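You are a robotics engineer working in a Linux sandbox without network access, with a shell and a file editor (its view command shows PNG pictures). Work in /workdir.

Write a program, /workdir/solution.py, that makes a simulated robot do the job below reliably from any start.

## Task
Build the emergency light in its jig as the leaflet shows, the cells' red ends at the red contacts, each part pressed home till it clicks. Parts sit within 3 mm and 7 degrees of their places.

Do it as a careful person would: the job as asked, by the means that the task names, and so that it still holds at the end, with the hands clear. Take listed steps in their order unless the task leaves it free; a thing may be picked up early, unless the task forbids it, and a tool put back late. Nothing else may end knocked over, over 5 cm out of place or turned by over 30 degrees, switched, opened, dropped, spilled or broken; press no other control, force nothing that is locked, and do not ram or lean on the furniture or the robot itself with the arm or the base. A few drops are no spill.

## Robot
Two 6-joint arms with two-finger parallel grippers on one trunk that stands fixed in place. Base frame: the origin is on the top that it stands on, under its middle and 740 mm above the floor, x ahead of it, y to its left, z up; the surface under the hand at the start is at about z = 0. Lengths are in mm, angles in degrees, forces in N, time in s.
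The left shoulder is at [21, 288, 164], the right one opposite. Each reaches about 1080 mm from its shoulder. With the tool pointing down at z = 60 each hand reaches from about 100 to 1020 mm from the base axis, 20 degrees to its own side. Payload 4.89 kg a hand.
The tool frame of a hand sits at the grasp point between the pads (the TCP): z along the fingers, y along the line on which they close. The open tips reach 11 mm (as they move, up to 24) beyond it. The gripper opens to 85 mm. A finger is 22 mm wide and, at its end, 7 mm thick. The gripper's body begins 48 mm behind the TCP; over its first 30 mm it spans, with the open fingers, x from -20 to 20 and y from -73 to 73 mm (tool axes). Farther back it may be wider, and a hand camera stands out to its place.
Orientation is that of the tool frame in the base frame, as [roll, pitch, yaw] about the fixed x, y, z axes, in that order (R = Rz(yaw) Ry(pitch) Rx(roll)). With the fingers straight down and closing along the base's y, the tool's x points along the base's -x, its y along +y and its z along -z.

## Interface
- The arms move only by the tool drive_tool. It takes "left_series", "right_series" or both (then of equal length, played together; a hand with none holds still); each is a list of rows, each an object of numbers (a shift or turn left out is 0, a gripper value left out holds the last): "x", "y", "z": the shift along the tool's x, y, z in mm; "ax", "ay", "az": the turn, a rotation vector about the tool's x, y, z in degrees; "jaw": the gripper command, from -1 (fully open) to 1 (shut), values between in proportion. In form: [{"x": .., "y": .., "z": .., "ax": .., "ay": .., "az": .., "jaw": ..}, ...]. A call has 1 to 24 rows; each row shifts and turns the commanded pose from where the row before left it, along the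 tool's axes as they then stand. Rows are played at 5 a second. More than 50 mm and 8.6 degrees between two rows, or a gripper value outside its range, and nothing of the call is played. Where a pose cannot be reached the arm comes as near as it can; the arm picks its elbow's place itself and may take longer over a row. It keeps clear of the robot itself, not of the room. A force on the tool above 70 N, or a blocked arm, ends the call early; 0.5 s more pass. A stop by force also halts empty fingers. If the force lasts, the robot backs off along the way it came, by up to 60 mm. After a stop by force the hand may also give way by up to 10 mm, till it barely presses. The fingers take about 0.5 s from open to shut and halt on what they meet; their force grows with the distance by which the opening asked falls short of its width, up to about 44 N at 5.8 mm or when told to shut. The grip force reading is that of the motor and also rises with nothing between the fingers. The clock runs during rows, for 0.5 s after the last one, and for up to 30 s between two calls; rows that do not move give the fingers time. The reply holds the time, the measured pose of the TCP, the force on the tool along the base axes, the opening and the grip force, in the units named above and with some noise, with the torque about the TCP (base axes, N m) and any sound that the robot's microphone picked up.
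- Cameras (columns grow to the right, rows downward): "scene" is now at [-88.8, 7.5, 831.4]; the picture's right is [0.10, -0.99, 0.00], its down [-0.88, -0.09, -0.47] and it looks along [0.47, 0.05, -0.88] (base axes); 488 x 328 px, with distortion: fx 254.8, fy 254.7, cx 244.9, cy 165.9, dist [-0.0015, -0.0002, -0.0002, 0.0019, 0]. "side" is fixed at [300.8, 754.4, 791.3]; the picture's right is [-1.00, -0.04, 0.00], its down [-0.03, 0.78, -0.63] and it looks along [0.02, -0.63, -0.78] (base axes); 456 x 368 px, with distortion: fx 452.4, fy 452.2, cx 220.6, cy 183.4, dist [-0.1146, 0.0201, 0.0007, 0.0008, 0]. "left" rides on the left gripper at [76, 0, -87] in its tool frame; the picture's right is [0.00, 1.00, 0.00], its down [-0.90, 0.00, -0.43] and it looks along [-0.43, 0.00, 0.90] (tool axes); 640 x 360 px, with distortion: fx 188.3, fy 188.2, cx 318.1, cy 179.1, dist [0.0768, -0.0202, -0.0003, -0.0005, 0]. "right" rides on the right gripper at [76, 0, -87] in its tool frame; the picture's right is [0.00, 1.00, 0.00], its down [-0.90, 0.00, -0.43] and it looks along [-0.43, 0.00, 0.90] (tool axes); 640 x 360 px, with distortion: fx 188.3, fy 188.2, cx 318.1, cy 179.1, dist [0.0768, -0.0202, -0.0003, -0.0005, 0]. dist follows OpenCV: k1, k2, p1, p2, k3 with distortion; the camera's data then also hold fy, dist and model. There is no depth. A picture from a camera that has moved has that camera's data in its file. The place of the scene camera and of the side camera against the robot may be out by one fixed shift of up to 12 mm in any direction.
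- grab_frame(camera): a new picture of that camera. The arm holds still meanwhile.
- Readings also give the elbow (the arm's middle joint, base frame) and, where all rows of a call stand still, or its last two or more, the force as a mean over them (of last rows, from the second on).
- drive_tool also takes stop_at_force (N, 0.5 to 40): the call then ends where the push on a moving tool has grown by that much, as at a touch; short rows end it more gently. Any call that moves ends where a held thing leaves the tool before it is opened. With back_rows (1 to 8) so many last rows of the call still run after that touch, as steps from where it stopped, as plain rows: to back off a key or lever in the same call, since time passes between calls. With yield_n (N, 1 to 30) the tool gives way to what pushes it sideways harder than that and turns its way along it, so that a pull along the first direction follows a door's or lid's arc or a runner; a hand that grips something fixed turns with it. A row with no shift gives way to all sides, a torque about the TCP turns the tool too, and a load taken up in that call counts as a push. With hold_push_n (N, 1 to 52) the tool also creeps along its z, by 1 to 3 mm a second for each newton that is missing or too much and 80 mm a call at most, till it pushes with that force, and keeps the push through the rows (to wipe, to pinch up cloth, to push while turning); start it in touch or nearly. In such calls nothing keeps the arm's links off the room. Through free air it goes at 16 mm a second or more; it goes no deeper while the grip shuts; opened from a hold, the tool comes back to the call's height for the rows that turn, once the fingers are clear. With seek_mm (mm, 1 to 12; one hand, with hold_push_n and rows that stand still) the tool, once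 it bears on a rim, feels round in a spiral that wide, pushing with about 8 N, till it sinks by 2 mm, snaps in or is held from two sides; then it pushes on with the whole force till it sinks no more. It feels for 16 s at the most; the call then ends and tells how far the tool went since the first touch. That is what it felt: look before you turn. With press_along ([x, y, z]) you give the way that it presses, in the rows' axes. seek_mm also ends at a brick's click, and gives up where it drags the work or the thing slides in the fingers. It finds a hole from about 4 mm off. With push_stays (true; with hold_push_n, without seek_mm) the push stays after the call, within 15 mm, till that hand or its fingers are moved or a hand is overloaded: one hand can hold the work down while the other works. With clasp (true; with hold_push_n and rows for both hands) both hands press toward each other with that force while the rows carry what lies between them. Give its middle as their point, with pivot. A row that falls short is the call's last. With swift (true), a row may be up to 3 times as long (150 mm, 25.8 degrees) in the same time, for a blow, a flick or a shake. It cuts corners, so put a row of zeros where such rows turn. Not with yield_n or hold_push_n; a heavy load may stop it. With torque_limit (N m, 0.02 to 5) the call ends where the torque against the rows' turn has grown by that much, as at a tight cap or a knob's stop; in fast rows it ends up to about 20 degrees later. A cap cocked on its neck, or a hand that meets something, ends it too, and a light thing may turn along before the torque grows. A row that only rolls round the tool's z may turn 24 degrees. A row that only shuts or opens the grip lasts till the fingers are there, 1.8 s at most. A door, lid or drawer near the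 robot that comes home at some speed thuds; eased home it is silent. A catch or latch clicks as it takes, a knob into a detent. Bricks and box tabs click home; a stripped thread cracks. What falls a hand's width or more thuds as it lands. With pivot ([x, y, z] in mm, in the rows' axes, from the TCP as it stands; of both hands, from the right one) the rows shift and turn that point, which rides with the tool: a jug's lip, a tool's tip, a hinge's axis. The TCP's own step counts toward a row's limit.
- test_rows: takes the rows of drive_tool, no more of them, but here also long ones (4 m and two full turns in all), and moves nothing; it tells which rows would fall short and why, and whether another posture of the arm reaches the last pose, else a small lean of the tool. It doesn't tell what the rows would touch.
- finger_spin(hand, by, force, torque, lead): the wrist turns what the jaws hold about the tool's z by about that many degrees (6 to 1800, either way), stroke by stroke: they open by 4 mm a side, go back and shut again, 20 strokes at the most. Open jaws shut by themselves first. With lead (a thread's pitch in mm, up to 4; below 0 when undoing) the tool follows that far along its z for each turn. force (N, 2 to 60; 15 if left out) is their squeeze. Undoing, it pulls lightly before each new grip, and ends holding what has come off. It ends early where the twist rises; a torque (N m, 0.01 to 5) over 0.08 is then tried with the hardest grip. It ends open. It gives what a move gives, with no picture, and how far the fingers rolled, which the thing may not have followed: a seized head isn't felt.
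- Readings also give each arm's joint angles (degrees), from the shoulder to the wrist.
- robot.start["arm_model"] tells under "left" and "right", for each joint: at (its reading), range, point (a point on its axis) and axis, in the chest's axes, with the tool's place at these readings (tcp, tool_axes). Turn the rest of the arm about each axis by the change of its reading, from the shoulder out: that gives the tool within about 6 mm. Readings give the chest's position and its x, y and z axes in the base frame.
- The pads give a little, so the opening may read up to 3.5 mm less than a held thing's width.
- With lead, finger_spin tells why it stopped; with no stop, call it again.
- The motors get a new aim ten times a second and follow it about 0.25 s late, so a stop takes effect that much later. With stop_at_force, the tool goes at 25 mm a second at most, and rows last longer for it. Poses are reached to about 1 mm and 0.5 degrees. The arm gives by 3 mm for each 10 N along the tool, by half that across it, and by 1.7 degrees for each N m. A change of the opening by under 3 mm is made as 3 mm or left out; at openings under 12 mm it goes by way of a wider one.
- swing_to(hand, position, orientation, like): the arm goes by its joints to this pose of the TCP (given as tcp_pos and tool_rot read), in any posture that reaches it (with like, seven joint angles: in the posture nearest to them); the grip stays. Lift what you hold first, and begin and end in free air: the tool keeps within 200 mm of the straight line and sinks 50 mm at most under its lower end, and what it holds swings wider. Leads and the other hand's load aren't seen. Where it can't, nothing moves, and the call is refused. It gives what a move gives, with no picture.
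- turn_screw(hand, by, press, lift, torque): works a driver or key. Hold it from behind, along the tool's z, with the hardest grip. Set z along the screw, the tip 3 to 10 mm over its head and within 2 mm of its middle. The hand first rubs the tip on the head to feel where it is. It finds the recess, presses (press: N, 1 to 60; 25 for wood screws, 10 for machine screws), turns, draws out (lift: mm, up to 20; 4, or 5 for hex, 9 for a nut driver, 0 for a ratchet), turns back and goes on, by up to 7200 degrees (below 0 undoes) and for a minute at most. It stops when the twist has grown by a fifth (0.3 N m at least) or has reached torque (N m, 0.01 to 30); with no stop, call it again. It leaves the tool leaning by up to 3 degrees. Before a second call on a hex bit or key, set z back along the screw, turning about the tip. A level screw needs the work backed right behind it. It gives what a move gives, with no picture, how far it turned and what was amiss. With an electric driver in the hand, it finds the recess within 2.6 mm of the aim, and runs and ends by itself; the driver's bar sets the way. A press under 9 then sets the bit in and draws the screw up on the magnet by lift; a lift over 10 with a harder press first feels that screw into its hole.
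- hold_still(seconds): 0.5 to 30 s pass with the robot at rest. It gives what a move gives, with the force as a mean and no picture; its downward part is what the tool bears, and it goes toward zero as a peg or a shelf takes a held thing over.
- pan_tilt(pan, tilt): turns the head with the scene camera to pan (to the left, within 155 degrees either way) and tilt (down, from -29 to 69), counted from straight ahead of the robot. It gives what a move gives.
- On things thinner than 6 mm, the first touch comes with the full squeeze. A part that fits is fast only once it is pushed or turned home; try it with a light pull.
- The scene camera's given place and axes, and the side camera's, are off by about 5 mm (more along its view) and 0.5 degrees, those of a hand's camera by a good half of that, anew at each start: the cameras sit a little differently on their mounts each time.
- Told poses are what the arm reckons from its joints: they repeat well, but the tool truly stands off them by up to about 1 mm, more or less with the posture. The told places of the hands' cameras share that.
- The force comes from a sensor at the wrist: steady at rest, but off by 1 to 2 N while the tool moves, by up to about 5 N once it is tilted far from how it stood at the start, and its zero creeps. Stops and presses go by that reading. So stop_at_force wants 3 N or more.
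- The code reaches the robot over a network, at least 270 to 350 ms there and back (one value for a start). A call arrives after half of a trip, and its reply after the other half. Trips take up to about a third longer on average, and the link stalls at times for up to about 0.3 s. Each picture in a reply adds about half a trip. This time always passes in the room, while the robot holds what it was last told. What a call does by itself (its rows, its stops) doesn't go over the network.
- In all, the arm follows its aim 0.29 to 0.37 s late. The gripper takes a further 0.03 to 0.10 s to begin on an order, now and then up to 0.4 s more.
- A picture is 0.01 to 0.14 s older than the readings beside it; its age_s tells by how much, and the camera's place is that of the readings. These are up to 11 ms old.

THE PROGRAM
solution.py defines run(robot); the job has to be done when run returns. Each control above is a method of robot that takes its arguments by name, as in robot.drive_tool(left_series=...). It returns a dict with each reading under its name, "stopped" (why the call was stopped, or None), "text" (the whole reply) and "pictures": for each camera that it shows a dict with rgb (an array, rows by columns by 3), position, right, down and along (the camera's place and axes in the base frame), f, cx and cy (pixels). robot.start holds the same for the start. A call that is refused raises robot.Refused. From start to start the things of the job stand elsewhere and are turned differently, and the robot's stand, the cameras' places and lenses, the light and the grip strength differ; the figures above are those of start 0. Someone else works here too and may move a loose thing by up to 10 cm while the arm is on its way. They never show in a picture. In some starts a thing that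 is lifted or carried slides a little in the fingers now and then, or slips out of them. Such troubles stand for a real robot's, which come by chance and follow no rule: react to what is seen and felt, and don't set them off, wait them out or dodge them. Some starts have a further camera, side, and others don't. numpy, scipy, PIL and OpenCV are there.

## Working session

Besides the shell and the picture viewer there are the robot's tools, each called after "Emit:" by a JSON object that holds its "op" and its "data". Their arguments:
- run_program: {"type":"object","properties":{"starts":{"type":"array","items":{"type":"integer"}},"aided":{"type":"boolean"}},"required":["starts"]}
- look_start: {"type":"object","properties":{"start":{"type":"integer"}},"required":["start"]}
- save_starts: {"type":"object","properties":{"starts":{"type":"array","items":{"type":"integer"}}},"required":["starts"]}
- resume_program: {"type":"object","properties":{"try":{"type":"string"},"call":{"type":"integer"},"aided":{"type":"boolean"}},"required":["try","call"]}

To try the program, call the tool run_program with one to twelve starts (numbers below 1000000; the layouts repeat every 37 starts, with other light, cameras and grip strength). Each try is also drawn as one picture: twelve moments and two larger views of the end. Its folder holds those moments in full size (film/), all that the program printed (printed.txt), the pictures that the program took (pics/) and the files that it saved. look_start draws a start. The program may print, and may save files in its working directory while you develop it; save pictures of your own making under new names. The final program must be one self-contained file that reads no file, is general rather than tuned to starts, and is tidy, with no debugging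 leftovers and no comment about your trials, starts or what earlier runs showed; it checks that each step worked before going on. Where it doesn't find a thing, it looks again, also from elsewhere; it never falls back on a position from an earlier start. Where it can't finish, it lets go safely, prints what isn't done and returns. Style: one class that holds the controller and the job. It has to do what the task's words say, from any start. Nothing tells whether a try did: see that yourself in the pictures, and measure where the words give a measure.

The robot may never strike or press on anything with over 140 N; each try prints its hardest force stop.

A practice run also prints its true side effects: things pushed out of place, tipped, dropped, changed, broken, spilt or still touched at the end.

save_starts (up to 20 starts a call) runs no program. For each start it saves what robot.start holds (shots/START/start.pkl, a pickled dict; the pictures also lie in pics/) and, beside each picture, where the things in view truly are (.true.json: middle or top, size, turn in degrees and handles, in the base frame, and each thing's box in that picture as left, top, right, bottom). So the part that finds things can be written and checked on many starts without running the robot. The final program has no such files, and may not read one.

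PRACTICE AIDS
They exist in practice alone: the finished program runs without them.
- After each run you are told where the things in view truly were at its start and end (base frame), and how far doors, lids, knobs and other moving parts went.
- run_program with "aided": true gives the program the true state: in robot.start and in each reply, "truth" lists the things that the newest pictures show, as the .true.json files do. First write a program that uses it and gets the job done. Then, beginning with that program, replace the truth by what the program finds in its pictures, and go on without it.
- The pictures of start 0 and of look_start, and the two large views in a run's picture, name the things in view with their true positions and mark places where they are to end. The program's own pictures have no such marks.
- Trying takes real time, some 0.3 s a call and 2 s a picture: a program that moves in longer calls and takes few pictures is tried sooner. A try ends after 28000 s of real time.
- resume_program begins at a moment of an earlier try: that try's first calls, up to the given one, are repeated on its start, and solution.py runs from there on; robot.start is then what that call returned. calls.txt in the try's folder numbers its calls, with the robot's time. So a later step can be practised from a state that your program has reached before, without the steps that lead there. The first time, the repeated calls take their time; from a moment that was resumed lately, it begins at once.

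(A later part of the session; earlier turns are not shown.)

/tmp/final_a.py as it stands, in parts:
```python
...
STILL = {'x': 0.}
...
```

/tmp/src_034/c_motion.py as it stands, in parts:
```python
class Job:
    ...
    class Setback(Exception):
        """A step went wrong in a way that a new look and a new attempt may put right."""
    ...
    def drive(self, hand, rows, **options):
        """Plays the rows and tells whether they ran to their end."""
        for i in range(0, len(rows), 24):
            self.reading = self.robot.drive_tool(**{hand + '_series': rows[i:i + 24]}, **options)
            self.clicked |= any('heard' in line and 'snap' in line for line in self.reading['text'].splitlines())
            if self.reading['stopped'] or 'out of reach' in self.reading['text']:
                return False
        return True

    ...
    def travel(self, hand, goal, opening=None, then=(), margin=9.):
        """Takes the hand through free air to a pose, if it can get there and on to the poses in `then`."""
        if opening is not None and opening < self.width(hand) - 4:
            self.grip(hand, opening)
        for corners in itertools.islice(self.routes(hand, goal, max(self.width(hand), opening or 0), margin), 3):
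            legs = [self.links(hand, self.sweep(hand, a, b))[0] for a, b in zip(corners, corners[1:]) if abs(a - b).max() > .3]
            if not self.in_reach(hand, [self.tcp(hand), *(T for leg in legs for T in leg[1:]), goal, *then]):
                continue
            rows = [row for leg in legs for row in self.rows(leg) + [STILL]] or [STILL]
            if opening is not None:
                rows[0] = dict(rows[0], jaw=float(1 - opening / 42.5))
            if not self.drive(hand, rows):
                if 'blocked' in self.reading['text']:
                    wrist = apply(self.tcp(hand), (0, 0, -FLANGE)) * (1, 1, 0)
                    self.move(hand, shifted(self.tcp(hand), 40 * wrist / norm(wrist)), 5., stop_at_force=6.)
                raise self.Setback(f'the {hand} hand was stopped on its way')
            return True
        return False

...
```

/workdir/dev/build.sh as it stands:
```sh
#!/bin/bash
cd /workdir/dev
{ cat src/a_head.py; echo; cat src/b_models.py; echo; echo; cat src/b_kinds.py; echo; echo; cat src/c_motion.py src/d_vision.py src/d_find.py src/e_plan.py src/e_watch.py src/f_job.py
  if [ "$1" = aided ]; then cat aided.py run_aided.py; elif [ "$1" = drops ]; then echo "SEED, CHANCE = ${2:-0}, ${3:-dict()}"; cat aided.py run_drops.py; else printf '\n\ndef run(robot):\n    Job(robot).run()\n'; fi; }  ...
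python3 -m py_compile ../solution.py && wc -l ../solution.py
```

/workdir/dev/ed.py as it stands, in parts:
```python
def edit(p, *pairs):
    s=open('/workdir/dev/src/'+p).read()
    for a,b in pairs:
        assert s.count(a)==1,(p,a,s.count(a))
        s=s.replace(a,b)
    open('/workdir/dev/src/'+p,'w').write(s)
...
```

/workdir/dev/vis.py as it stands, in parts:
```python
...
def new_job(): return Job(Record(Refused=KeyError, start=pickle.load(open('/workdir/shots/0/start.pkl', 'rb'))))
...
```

```bash
cd /workdir/runs; sed -n 464,478p 024_start1/log.txt | cut -c1-170; echo; sed -n 215,236p 026_start19/log.txt | cut -c1-170; echo; grep -h -B3 -A3 "w 29.*snap" 027*/log.txt 033*/log.txt | grep -v "^--" | cut -c1-125 | head -120
```

```text
 749.2 look 83 sight_load [0. 0. 0.] [ 0.  0. -0.]
 749.2 HOUSING [-0.6 -0.9  0. ] 0.2 tilt 0 sup 0.79 len 1626
 749.2 LOAD dome before [0.5 0.9 0.3] 0.0 tilt 0 after [0.  0.7 0.4] 0.0 tilt 0 sup 0.59 len 89 sup 0.65 len 87
 751.3     l 2 [351.1, 39.6, 83.5] [-180.0, -0.2, -179.8] F [0.2, 0.6, 0.1] w 29.4
 753.9     l 9 [351.2, 40.1, 59.7] [-179.9, 0.3, -179.8] F [-0.1, 0.8, 1.5] w 29.4 stopped in row 9 (left hand): the force on the tool changed by as much as was asked; th
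 753.9 GAP 1.3
 755.4     l 3 [351.4, 40.0, 59.5] [-179.9, 0.3, -179.8] F [-3.3, 3.8, 16.4] w 29.4
 757.0     l 3 [352.0, 39.9, 58.4] [-179.9, 0.4, -179.8] F [-5.4, 6.6, 28.8] w 29.4
 758.5     l 3 [352.0, 39.9, 57.6] [-179.9, 0.4, -179.8] F [-4.5, 7.6, 34.0] w 29.4
 759.8     l 2 [351.9, 39.9, 57.2] [-180.0, 0.4, -179.8] F [-5.5, 7.8, 36.3] w 29.4 heard: snap
 761.0     l 1 [351.3, 39.8, 58.0] [-179.9, 0.3, -179.8] F [0.3, 1.5, 6.1] w 29.4 heard: pop
 762.7     l 1 [351.3, 39.7, 57.9] [-179.9, 0.3, -179.8] F [0.7, 1.3, 0.3] w 35.3
 764.6     l 5 [350.9, 40.0, 98.2] [-179.9, 0.3, -179.8] F [0.8, 0.7, -0.5] w 35.3
 764.6 HOME dome True
 764.6 STEP

 483.2 look 66 look_round
 483.2 STOCK 14 False [('strip', [158, 118, 5]), ('cover', [405, 14, 17]), ('board', [391, 465, 9]), ('cell', [471, -204, 7]), ('cell', [403, -189, 7]), ('cell', [279, -2
 493.9     l 13 [352.7, 200.6, 61.9] [179.8, -19.6, 150.3] F [0.7, 0.8, 1.0] w 85.2
 493.9 look 67 inspect
 499.2     l 17 [282.0, 218.5, 84.8] [-179.7, 12.1, 29.8] F [0.6, 1.0, 1.0] w 85.2
 499.2 look 68 inspect
 503.8     l 13 [312.9, 210.3, 84.4] [-180.0, 12.3, 120.1] F [-0.2, 0.9, 0.5] w 85.2
 503.8 look 69 inspect
 509.1     l 17 [312.4, 248.6, 84.4] [179.9, 12.0, -120.2] F [-0.6, -0.2, 1.0] w 85.2
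 509.1 look 70 inspect
 509.1 INSPECT grommet [-0.4  0.6 -0.1] 65.1 tilt 0 sup 0.65 len 387 FALLEN lean 88 [301. 229.  15.] mytilt 89
 519.8     l 21 [299.0, 194.1, 79.1] [178.8, -38.1, 90.2] F [-0.2, -0.3, 1.1] w 31.6
 519.8 look 71 locate
 519.8 LOCATE grommet [-0.6  0.4 -0.4] -85.7 tilt 0 sup 0.66 len 467
 523.5     l 11 [300.6, 214.8, 44.0] [-179.8, -37.3, 89.5] F [0.3, -1.0, 1.4] w 31.6
 525.0     l 1 [300.3, 214.7, 44.6] [-179.7, -37.4, 89.4] F [-1.1, -1.0, 3.1] w 20.1
 527.1     l 4 [300.8, 214.8, 71.6] [-179.8, -37.3, 89.5] F [-0.2, -0.4, 0.8] w 20.1 heard: pop
 527.1 TAKE grommet ('left', 0, 38, 4) False 36 True
 527.1 ASIDE grommet
 527.1 DROP way grommet 3
 529.6     l 5 [304.2, 229.3, 84.8] [-158.6, -23.4, 77.8] F [0.2, 0.2, 1.1] w 33.7
 530.8     l 1 [304.3, 229.4, 84.7] [-158.7, -23.5, 77.8] F [0.1, 0.5, 0.9] w 33.7

1164.8     r 9 [351.2, -150.3, 60.2] [180.0, -0.2, 179.7] F [-1.4, 0.7, 1.3] w 29.7 stopped in row 9 (right hand): the force 
1164.8 GAP 1.4
1166.3     r 3 [351.7, -150.1, 60.0] [180.0, -0.1, 179.7] F [-4.6, -1.0, 16.6] w 29.7
1167.9     r 3 [351.5, -150.0, 58.3] [180.0, -0.2, 179.7] F [-8.2, -3.1, 28.8] w 29.7 heard: snap
1169.0     r 1 [351.3, -149.8, 58.4] [180.0, -0.1, 179.7] F [-0.4, -0.1, 2.7] w 29.7
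1170.4     r 1 [351.3, -149.9, 57.4] [180.0, 0.0, 179.7] F [-1.0, 0.8, 0.2] w 35.7
1172.5     r 6 [351.1, -150.2, 99.6] [180.0, 0.0, 179.7] F [-0.7, 0.9, -0.7] w 35.7
1092.8     r 9 [350.9, 89.6, 59.9] [-179.9, -0.3, 179.7] F [1.1, 1.3, 1.6] w 29.4 stopped in row 9 (right hand): the force on
1092.8 GAP 1.5
1094.5     r 3 [351.0, 90.0, 59.7] [-179.9, -0.2, 179.7] F [-1.3, -0.9, 15.1] w 29.4
1096.1     r 3 [350.8, 89.6, 58.5] [180.0, -0.3, 179.8] F [-5.6, -2.8, 27.0] w 29.4 heard: snap
1097.3     r 1 [350.8, 89.7, 58.6] [-179.9, -0.3, 179.8] F [0.1, 0.5, 3.5] w 29.4
1098.7     r 1 [350.9, 89.7, 57.4] [-179.9, -0.3, 179.8] F [0.5, 1.0, 1.1] w 35.2
1100.8     r 5 [350.4, 89.6, 99.3] [-179.9, -0.3, 179.8] F [0.6, 0.6, -0.5] w 35.2
 850.0     l 9 [349.0, 139.7, 60.7] [180.0, -0.1, 179.8] F [0.0, -0.7, 0.4] w 29.7 stops so far: 1, the hardest at 70 N stopp
 850.0 GAP 1.8
 851.6     l 3 [349.4, 139.4, 60.5] [180.0, 0.0, 179.8] F [-2.6, 0.9, 16.1] w 29.7 stops so far: 1, the hardest at 70 N
 853.2     l 3 [349.4, 139.6, 58.8] [-180.0, 0.2, 179.9] F [-5.3, 1.6, 28.8] w 29.7 heard: snap stops so far: 1, the hardest 
 854.5     l 1 [349.3, 139.5, 58.9] [-180.0, 0.1, 179.9] F [1.4, 0.0, 2.5] w 29.7 stops so far: 1, the hardest at 70 N
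 856.4     l 1 [348.7, 139.6, 57.7] [-180.0, 0.1, 179.9] F [-0.4, -0.6, -0.5] w 35.6 stops so far: 1, the hardest at 70 N
 858.5     l 5 [348.7, 139.8, 99.6] [-180.0, 0.1, 179.9] F [0.1, -0.1, -0.6] w 35.6 stops so far: 1, the hardest at 70 N
 613.0     r 9 [349.9, -51.3, 60.7] [180.0, -0.1, 179.9] F [0.8, -0.3, 1.9] w 29.6 stopped in row 8 (right hand): the force o
 613.0 GAP 1.7
 614.6     r 3 [350.4, -50.6, 60.3] [179.9, 0.0, 179.9] F [-1.1, -1.6, 16.5] w 29.6
 616.2     r 3 [350.2, -51.1, 59.1] [179.8, 0.1, 179.9] F [-3.8, -3.2, 29.2] w 29.6 heard: snap
 617.4     r 1 [349.9, -51.4, 59.1] [179.8, 0.1, 179.9] F [2.4, 1.7, 3.5] w 29.6
 618.8     r 1 [349.8, -51.2, 58.0] [-179.7, -0.5, 179.9] F [0.6, 0.2, 0.4] w 35.9
 620.8     r 5 [349.5, -51.4, 99.9] [-179.7, -0.4, 179.9] F [0.7, 0.0, 0.1] w 35.9
 591.7 GAP 1.2
 593.2     r 3 [351.0, -10.4, 60.2] [179.8, -0.1, -179.9] F [-3.0, -1.5, 16.2] w 29.6
 594.8     r 3 [351.2, -10.5, 59.2] [179.7, 0.0, -179.9] F [-5.2, -1.6, 28.5] w 29.6
 596.3     r 3 [351.0, -10.6, 57.1] [179.8, 0.0, 180.0] F [-7.3, -2.2, 32.8] w 29.6 heard: snap
 597.4     r 1 [351.1, -10.9, 57.1] [179.8, -0.1, 180.0] F [-0.2, 2.7, 3.7] w 29.6
 598.7     r 1 [351.0, -11.0, 56.7] [179.9, -0.1, -180.0] F [0.1, -0.6, 2.5] w 36.3
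 600.8     r 6 [351.1, -10.8, 97.7] [179.8, -0.1, -180.0] F [0.0, 0.0, -0.2] w 35.9
 619.5     l 9 [351.9, 90.0, 60.0] [180.0, 0.1, 179.9] F [-0.7, 0.3, 2.7] w 29.9 stopped in row 9 (left hand): the force on t
 619.5 GAP 1.5
 621.0     l 3 [352.1, 89.9, 59.7] [180.0, 0.1, 179.9] F [-3.5, 2.3, 17.3] w 29.9
 622.6     l 3 [351.8, 90.2, 58.2] [179.9, 0.2, 180.0] F [-6.7, 4.4, 29.0] w 29.9 heard: snap
 623.7     l 1 [351.8, 90.2, 58.3] [179.9, 0.1, 180.0] F [-0.6, 0.4, 4.6] w 29.9
 625.0     l 1 [351.8, 90.2, 57.3] [179.9, 0.1, 180.0] F [0.3, 0.1, 1.1] w 36.5
 627.2     l 6 [351.7, 90.3, 98.6] [179.9, 0.1, 180.0] F [-0.2, 0.1, 0.1] w 36.5
 677.7     r 9 [352.1, -49.1, 60.5] [180.0, -0.4, -179.7] F [0.0, 0.0, 1.5] w 29.6 stopped in row 9 (right hand): the force o
 677.7 GAP 1.6
 679.2     r 3 [352.3, -48.8, 60.2] [179.9, -0.3, -179.7] F [-3.2, -2.0, 15.6] w 29.6
 680.8     r 3 [352.3, -49.1, 58.6] [180.0, -0.3, -179.8] F [-5.7, -4.5, 28.0] w 29.6 heard: snap
 681.9     r 1 [352.3, -49.1, 58.6] [180.0, -0.3, -179.8] F [-0.1, -0.3, 3.3] w 29.6
 683.3     r 1 [352.2, -49.0, 57.4] [180.0, -0.3, -179.8] F [0.2, 0.2, 0.2] w 36.0
 685.2     r 5 [351.7, -49.1, 99.7] [180.0, -0.3, -179.8] F [0.3, 0.4, -0.9] w 36.0
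 959.5     r 9 [349.7, -149.6, 59.6] [179.9, 0.1, 179.8] F [0.5, 0.0, 1.0] w 29.6 stops so far: 1, the hardest at 70 N stoppe
 959.5 GAP 1.3
 961.2     r 3 [350.1, -149.4, 59.3] [179.9, 0.2, 179.8] F [-2.6, -1.3, 16.0] w 29.6 stops so far: 1, the hardest at 70 N
 962.8     r 3 [349.9, -149.4, 57.6] [179.9, 0.2, 180.0] F [-6.4, -3.5, 29.3] w 29.6 heard: snap stops so far: 1, the hardest
 964.0     r 1 [349.9, -149.3, 57.6] [179.9, 0.3, 179.9] F [1.9, -0.8, 2.3] w 29.6 stops so far: 1, the hardest at 70 N
 965.5     r 1 [349.6, -149.3, 56.4] [179.9, 0.3, 179.9] F [-0.1, 0.2, -0.2] w 35.6 stops so far: 1, the hardest at 70 N
 967.6     r 5 [349.3, -149.4, 98.6] [179.9, 0.3, 179.9] F [0.0, 0.2, -0.9] w 35.6 stops so far: 1, the hardest at 70 N
 596.4     r 9 [350.1, -10.8, 59.7] [-180.0, 0.1, -179.9] F [-0.4, -0.7, 1.1] w 29.6 stopped in row 9 (right hand): the force
 596.4 GAP 0.7
 598.0     r 3 [350.6, -10.3, 59.5] [179.9, 0.2, -179.8] F [-1.9, -1.7, 15.2] w 29.6
 599.4     r 3 [350.3, -10.5, 58.1] [180.0, 0.2, -179.7] F [-6.4, -5.0, 27.9] w 29.6 heard: snap
 600.6     r 1 [349.9, -10.5, 58.1] [180.0, 0.2, -179.7] F [1.0, 0.5, 2.6] w 29.6
 602.0     r 1 [350.1, -10.7, 56.9] [180.0, 0.2, -179.7] F [-0.6, 0.2, 0.2] w 35.5
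 604.2     r 6 [349.8, -10.8, 98.6] [179.9, 0.3, -179.7] F [-1.3, 0.0, -0.3] w 35.5
 598.7     l 9 [350.4, 89.9, 60.6] [179.8, -0.5, -179.8] F [0.5, -0.1, 0.8] w 29.7 stopped in row 9 (left hand): the force on
 598.7 GAP 1.7
 600.1     l 3 [350.8, 89.6, 60.3] [179.9, -0.4, -179.8] F [-2.5, 1.9, 16.0] w 29.7
 601.6     l 3 [350.7, 89.7, 58.4] [179.8, -0.5, -179.7] F [-5.6, 4.5, 28.5] w 29.7 heard: snap
 602.7     l 1 [350.6, 89.6, 58.5] [179.8, -0.3, -179.7] F [2.6, 0.6, 3.2] w 29.7
 603.9     l 1 [349.7, 89.7, 57.3] [179.8, -0.4, -179.7] F [0.5, -0.2, 0.3] w 35.6
 605.8     l 5 [350.2, 89.9, 99.2] [179.8, -0.3, -179.7] F [0.7, -0.2, -0.5] w 35.6
 772.6     r 9 [350.7, 89.5, 60.0] [-179.8, -0.4, 179.8] F [-0.2, -0.1, 0.4] w 29.9 stopped in row 9 (right hand): the force 
 772.6 GAP 1.6
 774.1     r 3 [351.2, 90.0, 59.6] [-179.9, -0.3, 179.8] F [-2.4, -2.2, 14.0] w 29.9
 775.8     r 3 [350.9, 89.6, 58.4] [-179.9, -0.3, 179.8] F [-5.0, -6.2, 26.2] w 29.9 heard: snap
 777.0     r 1 [351.1, 89.5, 58.4] [-180.0, -0.3, 179.8] F [-0.8, 1.3, 4.3] w 29.9
 778.7     r 1 [351.1, 89.4, 58.4] [-179.8, -0.4, 179.8] F [0.1, -0.5, -0.2] w 35.7
 780.9     r 6 [350.9, 89.3, 98.6] [-179.8, -0.4, 179.8] F [0.1, 0.0, -1.1] w 35.7
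 883.2     r 9 [350.3, -50.2, 59.2] [179.8, -0.1, -180.0] F [-0.1, -0.8, 0.8] w 29.2 stopped in row 8 (right hand): the force
 883.2 GAP 1.6
 884.8     r 3 [351.1, -50.1, 59.0] [179.8, -0.1, -180.0] F [-2.5, -3.2, 15.9] w 29.2
 886.4     r 3 [350.9, -50.4, 57.6] [179.9, -0.1, 179.9] F [-6.0, -5.2, 29.0] w 29.2 heard: snap
 887.5     r 1 [350.5, -50.3, 57.6] [179.8, 0.0, -180.0] F [1.3, -0.7, 2.8] w 29.2
 889.0     r 1 [350.5, -50.3, 56.9] [179.9, -0.1, -180.0] F [-0.3, -0.2, 1.3] w 35.4
 890.9     r 5 [350.2, -50.7, 98.8] [179.8, -0.1, -180.0] F [-0.1, -0.5, -0.6] w 35.4
```

```bash
cd /workdir/dev; cat > /tmp/e2.py <<'EOF'
exec(open('ed.py').read())
edit('c_motion.py',
('''        """Plays the rows and tells whether they ran to their end."""
''','''        """Plays the rows and tells whether they ran to their end. A snap is a part clicking home, a pop is its coming loose."""
'''),
("""            self.clicked |= any('heard' in line and 'snap' in line for line in self.reading['text'].splitlines())
""",
"""            heard = ' '.join(line for line in self.reading['text'].splitlines() if 'heard' in line)
            if 'snap' in heard or 'pop' in heard:
                self.clicked = heard.rfind('snap') > heard.rfind('pop')
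"""),
("""            if not self.drive(hand, rows):
                if 'blocked' in self.reading['text']:
""",
"""            if not self.drive(hand, rows):
                why = self.reading['stopped'] or 'out of reach'
                if 'blocked' in self.reading['text']:
"""),
("""raise self.Setback(f'the {hand} hand was stopped on its way')""",
"""raise self.Setback(f'the {hand} hand was stopped on its way ({why})')"""))
EOF
python3 /tmp/e2.py; ./build.sh aided; cat > /tmp/x.py <<'EOF'
exec(open('resid.py').read())
j=new_job()
for texts,exp in ((['a\nheard: snap\nb'],True),(['heard: snap','x','heard: pop'],False),(['heard: snap, pop'],False),(['heard: pop, snap'],True),(['heard: snap','heard: thud'],True)):
    j.clicked=False
    for t in texts:
        j.robot=Record(drive_tool=lambda **k:dict(text=t,stopped=None)); j.drive('left',[STILL])
    print(texts,j.clicked,exp)
EOF
export OMP_NUM_THREADS=1; python3 - < /tmp/x.py; grep -h "heard" /workdir/runs/033*/log.txt | head -2 | cut -c1-200; du -sh /workdir/runs; df -h /workdir | tail -1
```

```text
1636 ../solution.py
['a\nheard: snap\nb'] True True
['heard: snap', 'x', 'heard: pop'] False False
['heard: snap, pop'] False False
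['heard: pop, snap'] True True
['heard: snap', 'heard: thud'] True True
 138.9     l 3 [300.7, 228.7, 47.6] [179.8, 0.0, -179.8] F [-9.4, 2.9, 34.5] w 0.0 heard: snap
 110.7     l 3 [350.1, 78.9, 47.9] [-179.9, -0.1, -179.6] F [-6.3, 4.5, 30.7] w 0.0 heard: snap
5.1G	/workdir/runs
/dev/vda        252G  6.6G   75G   9% /
```

Emit:
{"op": "run_program", "data": {"starts": [100,101,103,105,106,111,112,113,114,115], "aided": true}}

```text
start 100: the program ran to its end; ended at 859 s after 527 calls; force stops 0; side effects: none; picture: runs/035_start100/film.png
truly, at the start (base frame, mm): white led strip middle [250.0, 84.0, 5.0], turned -92.0 degrees; green cell middle [329.0, -142.0, 7.0], turned 5.0 degrees; green cell middle [396.0, -197.0, 13.0], turned -72.0 degrees; green cell middle [246.0, -264.0, 7.0], turned -142.0 degrees; charger board middle [142.0, 135.0, 9.0], turned -46.0 degrees; red fuse middle [446.0, 294.0, 6.0], turned 172.0 degrees; terminal block middle [105.0, 231.0, 9.0], turned 16.0 degrees; cable grommet middle [334.0, 300.0, 6.0], turned -88.0 degrees; cable grommet middle [426.0, 346.0, 6.0], turned 140.0 degrees; opal dome middle [144.0, -73.0, 7.0], turned 101.0 degrees; opal dome middle [321.0, -253.0, 7.0], turned 71.0 degrees; clear cover middle [479.0, 44.0, 17.0], turned -92.0 degrees; emergency light leaflet middle [642.0, 77.0, 133.0], turned -90.0 degrees; cell rest middle [396.0, -197.0, 6.0], turned -72.0 degrees; fuse stand middle [345.0, 400.0, 6.0], turned -90.0 degrees
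truly, at the end (base frame, mm): white led strip middle [350.0, 70.0, 37.0], turned -90.0 degrees; green cell middle [350.0, 3.0, 15.0], turned 88.0 degrees; green cell middle [350.0, 35.0, 15.0], turned -90.0 degrees; green cell middle [350.0, -29.0, 15.0], turned -90.0 degrees; charger board middle [350.0, 92.0, 17.0], turned -90.0 degrees; red fuse middle [351.0, 142.0, 16.0], turned -90.0 degrees; terminal block middle [351.0, 176.0, 13.0], turned 90.0 degrees; cable grommet middle [351.0, 229.0, 15.0], turned -92.0 degrees; cable grommet middle [350.0, -88.0, 15.0], turned 90.0 degrees; opal dome middle [350.0, 140.0, 41.0], turned -169.0 degrees; opal dome middle [350.0, 0.0, 41.0], turned 72.0 degrees; pilot cap middle [350.0, 70.0, 41.0], turned 116.0 degrees; clear cover middle [350.0, 70.0, 37.0], turned -90.0 degrees; fuse stand middle [345.0, 400.0, 6.0], turned -90.0 degrees; cell rest middle [396.0, -197.0, 6.0], turned -72.0 degrees
Trying again: the cell is not where it was.
The emergency light is built.

start 101: the program ran to its end; ended at 776 s after 460 calls; force stops 0; side effects: none; picture: runs/035_start101/film.png
truly, at the start (base frame, mm): white led strip middle [224.0, -146.0, 5.0], turned 70.0 degrees; green cell middle [514.0, -317.0, 7.0], turned -42.0 degrees; green cell middle [385.0, -385.0, 13.0], turned -118.0 degrees; green cell middle [563.0, -479.0, 7.0], turned 102.0 degrees; charger board middle [193.0, 104.0, 9.0], turned -48.0 degrees; red fuse middle [142.0, 232.0, 6.0], turned 40.0 degrees; terminal block middle [419.0, 233.0, 9.0], turned 98.0 degrees; cable grommet middle [90.0, -120.0, 6.0], turned -16.0 degrees; cable grommet middle [320.0, 322.0, 6.0], turned -149.0 degrees; opal dome middle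 [20.0, -269.0, 7.0], turned 41.0 degrees; opal dome middle [273.0, -385.0, 7.0], turned -112.0 degrees; pilot cap middle [304.0, -535.0, 7.0], turned -41.0 degrees; clear cover middle [462.0, -79.0, 17.0], turned -93.0 degrees; emergency light leaflet middle [628.0, -46.0, 133.0], turned -88.0 degrees; cell rest middle [385.0, -386.0, 6.0], turned -118.0 degrees; emergency light housing middle [350.0, -80.0, 21.0], turned -90.0 degrees
truly, at the end (base frame, mm): white led strip middle [350.0, -80.0, 37.0], turned 90.0 degrees; green cell middle [350.0, -115.0, 15.0], turned -90.0 degrees; green cell middle [350.0, -147.0, 15.0], turned -90.0 degrees; green cell middle [350.0, -179.0, 15.0], turned -90.0 degrees; charger board middle [350.0, -58.0, 17.0], turned -90.0 degrees; red fuse middle [350.0, -8.0, 16.0], turned 90.0 degrees; terminal block middle [350.0, 26.0, 13.0], turned 90.0 degrees; cable grommet middle [351.0, -238.0, 15.0], turned 89.0 degrees; cable grommet middle [349.0, 79.0, 15.0], turned -90.0 degrees; opal dome middle [350.0, -150.0, 41.0], turned -48.0 degrees; opal dome middle [349.0, -10.0, 41.0], turned -112.0 degrees; pilot cap middle [350.0, -80.0, 41.0], turned 19.0 degrees; clear cover middle [350.0, -80.0, 37.0], turned -90.0 degrees; cell rest middle [385.0, -386.0, 6.0], turned -118.0 degrees
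The emergency light is built.

start 103: the program ran to its end; ended at 740 s after 434 calls; force stops 0; side effects: none; picture: runs/035_start103/film.png
truly, at the start (base frame, mm): white led strip middle [155.0, 54.0, 5.0], turned 72.0 degrees; green cell middle [479.0, -260.0, 7.0], turned 103.0 degrees; green cell middle [380.0, -264.0, 13.0], turned -90.0 degrees; green cell middle [499.0, -381.0, 7.0], turned -66.0 degrees; charger board middle [311.0, 246.0, 9.0], turned 18.0 degrees; red fuse middle [537.0, 286.0, 6.0], turned -56.0 degrees; terminal block middle [208.0, 338.0, 9.0], turned -63.0 degrees; cable grommet middle [370.0, 437.0, 6.0], turned 33.0 degrees; cable grommet middle [425.0, 323.0, 6.0], turned 78.0 degrees; opal dome middle [281.0, -411.0, 7.0], turned 6.0 degrees; opal dome middle [209.0, -178.0, 7.0], turned -3.0 degrees; pilot cap middle [415.0, -22.0, 7.0], turned 84.0 degrees; clear cover middle [481.0, 1.0, 17.0], turned -89.0 degrees; emergency light leaflet middle [634.0, 11.0, 133.0], turned -90.0 degrees; cell rest middle [380.0, -265.0, 6.0], turned -90.0 degrees; emergency light housing middle [350.0, 20.0, 21.0], turned -90.0 degrees
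truly, at the end (base frame, mm): white led strip middle [349.0, 20.0, 37.0], turned 90.0 degrees; green cell middle [350.0, -47.0, 15.0], turned -90.0 degrees; green cell middle [350.0, -15.0, 15.0], turned -90.0 degrees; green cell middle [350.0, -79.0, 15.0], turned -90.0 degrees; charger board middle [350.0, 42.0, 17.0], turned -90.0 degrees; red fuse middle [350.0, 92.0, 16.0], turned 90.0 degrees; terminal block middle [350.0, 126.0, 13.0], turned -90.0 degrees; cable grommet middle [350.0, -139.0, 15.0], turned 91.0 degrees; cable grommet middle [350.0, 178.0, 15.0], turned -90.0 degrees; opal dome middle [349.0, -50.0, 41.0], turned 36.0 degrees; opal dome middle [349.0, 90.0, 41.0], turned 86.0 degrees; pilot cap middle [349.0, 20.0, 41.0], turned 54.0 degrees; clear cover middle [350.0, 20.0, 37.0], turned -90.0 degrees; cell rest middle [380.0, -265.0, 6.0], turned -90.0 degrees; fuse stand middle [345.0, 350.0, 6.0], turned -90.0 degrees
The emergency light is built.

start 105: the program ran to its end; ended at 1480 s after 872 calls; force stops 0; side effects: none; picture: runs/035_start105/film.png
truly, at the start (base frame, mm): white led strip middle [213.0, -124.0, 5.0], turned 102.0 degrees; green cell middle [445.0, -293.0, 7.0], turned -102.0 degrees; green cell middle [461.0, -362.0, 7.0], turned 108.0 degrees; green cell middle [309.0, -327.0, 7.0], turned -153.0 degrees; charger board middle [510.0, 146.0, 9.0], turned 80.0 degrees; red fuse middle [106.0, 23.0, 6.0], turned 62.0 degrees; terminal block middle [115.0, 279.0, 9.0], turned -119.0 degrees; cable grommet middle [346.0, 129.0, 6.0], turned 139.0 degrees; cable grommet middle [85.0, -52.0, 6.0], turned 14.0 degrees; opal dome middle [114.0, -211.0, 7.0], turned 133.0 degrees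; opal dome middle [234.0, -369.0, 7.0], turned -73.0 degrees; pilot cap middle [254.0, -299.0, 7.0], turned -155.0 degrees; clear cover middle [461.0, -81.0, 17.0], turned -89.0 degrees; emergency light leaflet middle [637.0, -113.0, 133.0], turned -92.0 degrees; cell rest middle [380.0, -365.0, 6.0], turned -90.0 degrees; emergency light housing middle [350.0, -80.0, 21.0], turned -90.0 degrees
truly, at the end (base frame, mm): white led strip middle [350.0, -79.0, 37.0], turned 90.0 degrees; green cell middle [350.0, -114.0, 15.0], turned -90.0 degrees; green cell middle [350.0, -178.0, 15.0], turned -90.0 degrees; green cell middle [350.0, -146.0, 15.0], turned -90.0 degrees; charger board middle [350.0, -57.0, 17.0], turned 90.0 degrees; red fuse middle [350.0, -8.0, 17.0], turned 89.0 degrees; terminal block middle [350.0, 27.0, 13.0], turned -91.0 degrees; cable grommet middle [350.0, 79.0, 15.0], turned -90.0 degrees; cable grommet middle [350.0, -238.0, 15.0], turned 90.0 degrees; opal dome middle [350.0, -9.0, 41.0], turned 40.0 degrees; opal dome middle [350.0, -149.0, 41.0], turned -73.0 degrees; pilot cap middle [350.0, -79.0, 41.0], turned -96.0 degrees; clear cover middle [350.0, -79.0, 37.0], turned -90.0 degrees; cell rest middle [380.0, -365.0, 6.0], turned -90.0 degrees
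Trying again: the grommet is not where it was.
Trying again: the left hand was stopped on its way (stopped in row 14 (left hand): the held thing left the tool; the commanded pose is now the measured one).
Trying again: the right hand was stopped on its way (stopped in row 7 (right hand): the held thing left the tool; the commanded pose is now the measured one).
Trying again: the strip does not enter its seat.
The emergency light is built.

start 106: the program ran to its end; ended at 977 s after 577 calls; force stops 0; side effects: none; picture: runs/035_start106/film.png
truly, at the start (base frame, mm): white led strip middle [167.0, 76.0, 5.0], turned -120.0 degrees; green cell middle [472.0, -213.0, 7.0], turned -100.0 degrees; green cell middle [523.0, -252.0, 7.0], turned 87.0 degrees; green cell middle [454.0, -322.0, 7.0], turned 171.0 degrees; charger board middle [531.0, 319.0, 9.0], turned 108.0 degrees; red fuse middle [296.0, 222.0, 6.0], turned -26.0 degrees; terminal block middle [157.0, 343.0, 9.0], turned 160.0 degrees; cable grommet middle [279.0, 404.0, 6.0], turned -149.0 degrees; cable grommet middle [430.0, 237.0, 6.0], turned -142.0 degrees; opal dome middle [143.0, -155.0, 7.0], turned 23.0 degrees; opal dome middle [245.0, -144.0, 7.0], turned -17.0 degrees; clear cover middle [467.0, -14.0, 17.0], turned -81.0 degrees; cell rest middle [380.0, -265.0, 6.0], turned -90.0 degrees; emergency light leaflet middle [644.0, 40.0, 133.0], turned -90.0 degrees; fuse stand middle [345.0, 350.0, 6.0], turned -90.0 degrees; emergency light housing middle [350.0, 20.0, 21.0], turned -90.0 degrees
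truly, at the end (base frame, mm): white led strip middle [349.0, 21.0, 37.0], turned -90.0 degrees; green cell middle [350.0, -78.0, 15.0], turned -90.0 degrees; charger board middle [350.0, 43.0, 17.0], turned 90.0 degrees; red fuse middle [350.0, 93.0, 17.0], turned 90.0 degrees; terminal block middle [350.0, 127.0, 13.0], turned -90.0 degrees; cable grommet middle [350.0, -138.0, 15.0], turned 90.0 degrees; cable grommet middle [350.0, 179.0, 15.0], turned -90.0 degrees; opal dome middle [349.0, -49.0, 41.0], turned -6.0 degrees; opal dome middle [349.0, 91.0, 41.0], turned 41.0 degrees; pilot cap middle [349.0, 21.0, 41.0], turned 61.0 degrees; clear cover middle [350.0, 21.0, 37.0], turned -90.0 degrees; cell rest middle [380.0, -265.0, 6.0], turned -90.0 degrees; fuse stand middle [345.0, 350.0, 6.0], turned -90.0 degrees
Trying again: the cell has moved.
The emergency light is built.

start 111: the program ran to its end; ended at 1022 s after 597 calls; force stops 0; side effects: none; picture: runs/035_start111/film.png
truly, at the start (base frame, mm): white led strip middle [248.0, 4.0, 5.0], turned -93.0 degrees; green cell middle [472.0, -247.0, 13.0], turned -100.0 degrees; green cell middle [464.0, -289.0, 13.0], turned -100.0 degrees; green cell middle [319.0, -304.0, 7.0], turned 51.0 degrees; charger board middle [547.0, 290.0, 9.0], turned -92.0 degrees; red fuse middle [389.0, 218.0, 6.0], turned -172.0 degrees; terminal block middle [368.0, 287.0, 9.0], turned -162.0 degrees; cable grommet middle [311.0, 424.0, 6.0], turned -163.0 degrees; cable grommet middle [162.0, 176.0, 6.0], turned -149.0 degrees; opal dome middle [383.0, -272.0, 7.0], turned -133.0 degrees; opal dome middle [244.0, -364.0, 7.0], turned -70.0 degrees; clear cover middle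 [489.0, 53.0, 17.0], turned -90.0 degrees; emergency light leaflet middle [641.0, 8.0, 133.0], turned -90.0 degrees; cell rest middle [464.0, -289.0, 6.0], turned -100.0 degrees; fuse stand middle [345.0, 350.0, 6.0], turned -90.0 degrees
truly, at the end (base frame, mm): white led strip middle [349.0, 19.0, 37.0], turned -90.0 degrees; green cell middle [350.0, -16.0, 15.0], turned -90.0 degrees; green cell middle [350.0, -80.0, 15.0], turned -90.0 degrees; green cell middle [350.0, -48.0, 15.0], turned -90.0 degrees; charger board middle [350.0, 41.0, 17.0], turned 90.0 degrees; red fuse middle [350.0, 91.0, 16.0], turned 90.0 degrees; terminal block middle [350.0, 125.0, 13.0], turned -90.0 degrees; cable grommet middle [350.0, -139.0, 15.0], turned 91.0 degrees; cable grommet middle [350.0, 178.0, 15.0], turned -91.0 degrees; opal dome middle [349.0, 89.0, 41.0], turned -133.0 degrees; opal dome middle [349.0, -51.0, 41.0], turned 20.0 degrees; pilot cap middle [349.0, 19.0, 41.0], turned 112.0 degrees; clear cover middle [350.0, 19.0, 37.0], turned -90.0 degrees; cell rest middle [464.0, -289.0, 6.0], turned -100.0 degrees; fuse stand middle [345.0, 350.0, 6.0], turned -90.0 degrees
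Trying again: the left hand was stopped on its way (stopped in row 6 (left hand): the held thing left the tool; the commanded pose is now the measured one).
The emergency light is built.

start 112: the program ran to its end; ended at 701 s after 422 calls; force stops 0; side effects: none; picture: runs/035_start112/film.png
truly, at the start (base frame, mm): white led strip middle [244.0, -72.0, 5.0], turned -93.0 degrees; green cell middle [270.0, -274.0, 13.0], turned -73.0 degrees; green cell middle [546.0, -289.0, 7.0], turned 120.0 degrees; green cell middle [428.0, -459.0, 7.0], turned -135.0 degrees; charger board middle [264.0, 355.0, 9.0], turned -140.0 degrees; red fuse middle [78.0, 98.0, 6.0], turned -59.0 degrees; terminal block middle [163.0, 17.0, 9.0], turned 8.0 degrees; cable grommet middle [321.0, 245.0, 6.0], turned -146.0 degrees; cable grommet middle [248.0, 204.0, 6.0], turned -102.0 degrees; opal dome middle [409.0, -265.0, 7.0], turned 5.0 degrees; opal dome middle [120.0, -105.0, 7.0], turned 166.0 degrees; pilot cap middle [87.0, -224.0, 7.0], turned 68.0 degrees; clear cover middle [479.0, -25.0, 17.0], turned -88.0 degrees; emergency light leaflet middle [647.0, 23.0, 133.0], turned -91.0 degrees; emergency light housing middle [350.0, -30.0, 21.0], turned -90.0 degrees; fuse stand middle [345.0, 300.0, 6.0], turned -90.0 degrees
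truly, at the end (base frame, mm): white led strip middle [351.0, -30.0, 37.0], turned -90.0 degrees; green cell middle [350.0, -65.0, 15.0], turned -90.0 degrees; green cell middle [351.0, -97.0, 15.0], turned -90.0 degrees; green cell middle [351.0, -129.0, 15.0], turned -90.0 degrees; charger board middle [350.0, -8.0, 17.0], turned 90.0 degrees; red fuse middle [350.0, 42.0, 16.0], turned 90.0 degrees; terminal block middle [350.0, 76.0, 13.0], turned 90.0 degrees; cable grommet middle [350.0, 128.0, 15.0], turned -90.0 degrees; cable grommet middle [351.0, -189.0, 15.0], turned 90.0 degrees; opal dome middle [351.0, -100.0, 41.0], turned 5.0 degrees; opal dome middle [351.0, 40.0, 41.0], turned -104.0 degrees; pilot cap middle [351.0, -30.0, 41.0], turned -22.0 degrees; clear cover middle [350.0, -30.0, 37.0], turned -90.0 degrees; cell rest middle [283.0, -314.0, 6.0], turned -73.0 degrees; fuse stand middle [345.0, 300.0, 6.0], turned -90.0 degrees
The emergency light is built.

start 113: the program ran to its end; ended at 809 s after 465 calls; force stops 0; side effects: none; picture: runs/035_start113/film.png
truly, at the start (base frame, mm): white led strip middle [196.0, 137.0, 5.0], turned 92.0 degrees; green cell middle [510.0, -117.0, 7.0], turned 11.0 degrees; green cell middle [529.0, -222.0, 7.0], turned -128.0 degrees; green cell middle [313.0, -169.0, 7.0], turned 48.0 degrees; charger board middle [384.0, 295.0, 9.0], turned 77.0 degrees; red fuse middle [510.0, 349.0, 6.0], turned 2.0 degrees; terminal block middle [294.0, 326.0, 9.0], turned 172.0 degrees; cable grommet middle [219.0, 368.0, 6.0], turned 167.0 degrees; cable grommet middle [446.0, 287.0, 6.0], turned -69.0 degrees; opal dome middle [200.0, -236.0, 7.0], turned -158.0 degrees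; opal dome middle [102.0, -56.0, 7.0], turned -144.0 degrees; pilot cap middle [246.0, -166.0, 7.0], turned 103.0 degrees; clear cover middle [472.0, 95.0, 17.0], turned -87.0 degrees; emergency light leaflet middle [648.0, 121.0, 133.0], turned -90.0 degrees; cell rest middle [380.0, -215.0, 6.0], turned -90.0 degrees; fuse stand middle [345.0, 400.0, 6.0], turned -90.0 degrees
truly, at the end (base frame, mm): white led strip middle [350.0, 70.0, 37.0], turned 90.0 degrees; green cell middle [350.0, 3.0, 15.0], turned -90.0 degrees; green cell middle [351.0, -29.0, 15.0], turned -90.0 degrees; green cell middle [350.0, 35.0, 15.0], turned -91.0 degrees; charger board middle [350.0, 92.0, 17.0], turned -90.0 degrees; red fuse middle [350.0, 142.0, 16.0], turned -90.0 degrees; terminal block middle [350.0, 176.0, 13.0], turned 90.0 degrees; cable grommet middle [351.0, -89.0, 15.0], turned 90.0 degrees; cable grommet middle [350.0, 228.0, 15.0], turned -91.0 degrees; opal dome middle [350.0, 0.0, 41.0], turned -68.0 degrees; opal dome middle [350.0, 140.0, 41.0], turned -54.0 degrees; pilot cap middle [350.0, 70.0, 41.0], turned 163.0 degrees; clear cover middle [350.0, 70.0, 37.0], turned -90.0 degrees; fuse stand middle [345.0, 400.0, 6.0], turned -90.0 degrees; cell rest middle [380.0, -215.0, 6.0], turned -90.0 degrees
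The emergency light is built.

start 114: the program ran to its end; ended at 853 s after 529 calls; force stops 0; side effects: none; picture: runs/035_start114/film.png
truly, at the start (base frame, mm): white led strip middle [89.0, 188.0, 5.0], turned -100.0 degrees; green cell middle [475.0, -243.0, 7.0], turned 162.0 degrees; green cell middle [523.0, -338.0, 7.0], turned -31.0 degrees; green cell middle [297.0, -321.0, 7.0], turned -81.0 degrees; charger board middle [380.0, 419.0, 9.0], turned -5.0 degrees; red fuse middle [275.0, 33.0, 6.0], turned -120.0 degrees; terminal block middle [301.0, 197.0, 9.0], turned 70.0 degrees; cable grommet middle [433.0, 239.0, 6.0], turned -137.0 degrees; cable grommet middle [235.0, -101.0, 6.0], turned 122.0 degrees; opal dome middle [172.0, -79.0, 7.0], turned -73.0 degrees; opal dome middle [106.0, -184.0, 7.0], turned 120.0 degrees; clear cover middle [466.0, 17.0, 17.0], turned 94.0 degrees; emergency light leaflet middle [635.0, -4.0, 133.0], turned -91.0 degrees; fuse stand middle [345.0, 300.0, 6.0], turned -90.0 degrees; emergency light housing middle [350.0, -30.0, 21.0], turned -90.0 degrees; cell rest middle [380.0, -315.0, 6.0], turned -90.0 degrees
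truly, at the end (base frame, mm): white led strip middle [350.0, -31.0, 37.0], turned -90.0 degrees; green cell middle [350.0, -66.0, 15.0], turned -90.0 degrees; green cell middle [350.0, -130.0, 15.0], turned -90.0 degrees; green cell middle [350.0, -98.0, 15.0], turned -90.0 degrees; charger board middle [350.0, -9.0, 17.0], turned -90.0 degrees; red fuse middle [350.0, 41.0, 16.0], turned -90.0 degrees; terminal block middle [350.0, 75.0, 13.0], turned 90.0 degrees; cable grommet middle [349.0, 128.0, 15.0], turned -90.0 degrees; cable grommet middle [350.0, -189.0, 15.0], turned 89.0 degrees; opal dome middle [349.0, 39.0, 41.0], turned -13.0 degrees; opal dome middle [350.0, -101.0, 41.0], turned 89.0 degrees; pilot cap middle [350.0, -31.0, 41.0], turned -10.0 degrees; clear cover middle [350.0, -31.0, 37.0], turned 90.0 degrees; cell rest middle [380.0, -315.0, 6.0], turned -90.0 degrees; fuse stand middle [345.0, 300.0, 6.0], turned -90.0 degrees
The emergency light is built.

start 115: the program ran to its end; ended at 854 s after 509 calls; force stops 0; side effects: none; picture: runs/035_start115/film.png
truly, at the start (base frame, mm): white led strip middle [141.0, 78.0, 5.0], turned 106.0 degrees; green cell middle [392.0, -255.0, 7.0], turned -144.0 degrees; green cell middle [490.0, -200.0, 7.0], turned 18.0 degrees; green cell middle [279.0, -270.0, 13.0], turned -78.0 degrees; charger board middle [423.0, 257.0, 9.0], turned 144.0 degrees; red fuse middle [322.0, 284.0, 6.0], turned -96.0 degrees; terminal block middle [188.0, 361.0, 9.0], turned 146.0 degrees; cable grommet middle [251.0, 374.0, 6.0], turned -97.0 degrees; cable grommet middle [476.0, 146.0, 6.0], turned -105.0 degrees; opal dome middle [553.0, -308.0, 7.0], turned -171.0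 degrees; opal dome middle [162.0, -236.0, 7.0], turned 97.0 degrees; pilot cap middle [473.0, -34.0, 7.0], turned -126.0 degrees; clear cover middle [258.0, 89.0, 17.0], turned -89.0 degrees; emergency light leaflet middle [612.0, 65.0, 133.0], turned -92.0 degrees; fuse stand middle [345.0, 350.0, 6.0], turned -90.0 degrees; emergency light housing middle [350.0, 20.0, 21.0], turned -90.0 degrees
truly, at the end (base frame, mm): white led strip middle [349.0, 19.0, 37.0], turned 90.0 degrees; green cell middle [350.0, -48.0, 15.0], turned -90.0 degrees; green cell middle [350.0, -16.0, 15.0], turned -90.0 degrees; green cell middle [350.0, -80.0, 15.0], turned -90.0 degrees; charger board middle [350.0, 41.0, 17.0], turned 90.0 degrees; red fuse middle [350.0, 91.0, 17.0], turned 90.0 degrees; terminal block middle [350.0, 125.0, 13.0], turned -90.0 degrees; cable grommet middle [349.0, -139.0, 15.0], turned 92.0 degrees; cable grommet middle [350.0, 178.0, 15.0], turned -91.0 degrees; opal dome middle [349.0, -51.0, 41.0], turned -171.0 degrees; opal dome middle [350.0, 89.0, 41.0], turned -174.0 degrees; pilot cap middle [349.0, 19.0, 41.0], turned -157.0 degrees; clear cover middle [350.0, 19.0, 37.0], turned -90.0 degrees; fuse stand middle [345.0, 350.0, 6.0], turned -90.0 degrees; cell rest middle [270.0, -230.0, 6.0], turned -78.0 degrees
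Trying again: no hand can take the cell.
The emergency light is built.
```

```bash
cd /workdir/runs; grep -n "pop" 035*/log.txt | cut -c1-160; echo; grep -E "cell|SETBACK|OVERVIEW" 035_start100/log.txt | cut -c1-260; ls 035_start100/*cell*.pkl | xargs -n1 basename | tr '\n' ' '
```

```text
035_start101/log.txt:467: 706.6     r 1 [351.1, -149.2, 58.1] [-179.6, 0.1, -179.9] F [-1.2, -1.6, 7.5] w 29.7 heard: pop
035_start103/log.txt:429: 671.5     r 1 [349.1, -50.1, 57.8] [-179.7, 0.1, 179.7] F [0.4, -1.0, 6.6] w 29.6 heard: pop
035_start105/log.txt:797:1403.8     r 1 [351.0, -150.4, 57.8] [180.0, 0.1, -180.0] F [0.2, -0.5, 3.4] w 29.6 heard: pop

   8.7 OVERVIEW unknown unknown
  40.8 STOCK 7 0 [('strip', [249, 82, 5]), ('cover', [478, 44, 17]), ('board', [141, 135, 10]), ('cell', [398, -197, 13]), ('cell', [330, -143, 7]), ('cell', [248, -265, 13]), ('terminal', [105, 232, 9]), ('dome', [144, -73, 7]), ('dome', [321, -252, 7]), ('fu
 129.1 OVERVIEW unknown unknown
 315.3 OVERVIEW unknown unknown
 384.4 OVERVIEW unknown unknown
       SETBACK the cell is not where it was
 389.2 INSPECT cell [65.7 50.5 -0. ] -110.5 tilt 96 sup 0.10 len 179 flat [ 330. -143.    7.] mytilt 0
 395.6 OVERVIEW unknown unknown
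 441.7 STOCK 9 0 [('strip', [249, 82, 5]), ('cover', [478, 44, 17]), ('cell', [397, -197, 13]), ('cell', [264, -193, 7]), ('cell', [248, -265, 13]), ('dome', [144, -73, 7]), ('dome', [322, -254, 7]), ('rest', [398, -197, 6]), ('stand', [345, 402, 6]), ('cap', 
 473.9 INSPECT cell [0.4 0.4 0. ] -0.2 tilt 7 sup 0.75 len 723 flat [ 396. -197.   13.] mytilt 0
 480.9 LOCATE cell [0.4 0.4 0. ] -0.3 tilt 7 sup 0.72 len 907
 488.0 TAKE cell ('right', 0, 0) True 11 True
 493.2 LOAD cell before [0.1 0.3 0.7] 0.2 tilt 7 after [0.  0.2 0.8] 0.2 tilt 7 sup 0.71 len 128
 505.1 HOME cell True
 530.7 INSPECT cell [0.4 0.5 0. ] -179.9 tilt 96 sup 0.40 len 738 flat [ 264. -192.    7.] mytilt 0
 538.1 LOCATE cell [0.4 0.6 0. ] -180.0 tilt 96 sup 0.40 len 927
 545.2 TAKE cell ('right', 0, 0) True 17 True
 549.0 LOAD cell before [0.7 0.4 0. ] -179.9 tilt 96 after [0.3 0.4 0.1] -179.9 tilt 96 sup 0.74 len 130
 560.8 HOME cell True
 577.4 INSPECT cell [ 0.7 -0.1  0. ] -0.2 tilt 0 sup 0.62 len 743 flat [ 247. -264.    7.] mytilt 0
 591.1 LOCATE cell [ 0.7 -0.1  0. ] -0.2 tilt 0 sup 0.57 len 932
 598.3 TAKE cell ('left', 0, 0) True 27 True
 603.1 LOAD cell before [0.7 0.3 0.5] 0.1 tilt 6 after [-0.4  0.3  0.5] 0.1 tilt 6 sup 0.64 len 128
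 615.4 HOME cell True
v050_inspect_cell.pkl v051_overview_cell.pkl v052_overview_cell.pkl v053_survey_cell.pkl v054_survey_cell.pkl v055_survey_cell.pkl v056_survey_cell.pkl v057_look_round_cell.pkl v058_look_round_cell.pkl v059_look_round_cell.pkl v060_inspect_cell.pkl v061_inspect_cell.pkl v062_inspect_cell.pkl v063_inspect_cell.pkl v064_locate_cell.pkl v065_sight_load_cell.pkl v066_check_leaflet_cell.pkl v067_inspect_cell.pkl v068_inspect_cell.pkl v069_inspect_cell.pkl v070_inspect_cell.pkl v071_locate_cell.pkl v072_sight_load_cell.pkl v073_check_leaflet_cell.pkl v074_inspect_cell.pkl v075_inspect_cell.pkl v076_inspect_cell.pkl v077_inspect_cell.pkl v078_locate_cell.pkl v079_sight_load_cell.pkl v080_check_leaflet_cell.pkl 
```

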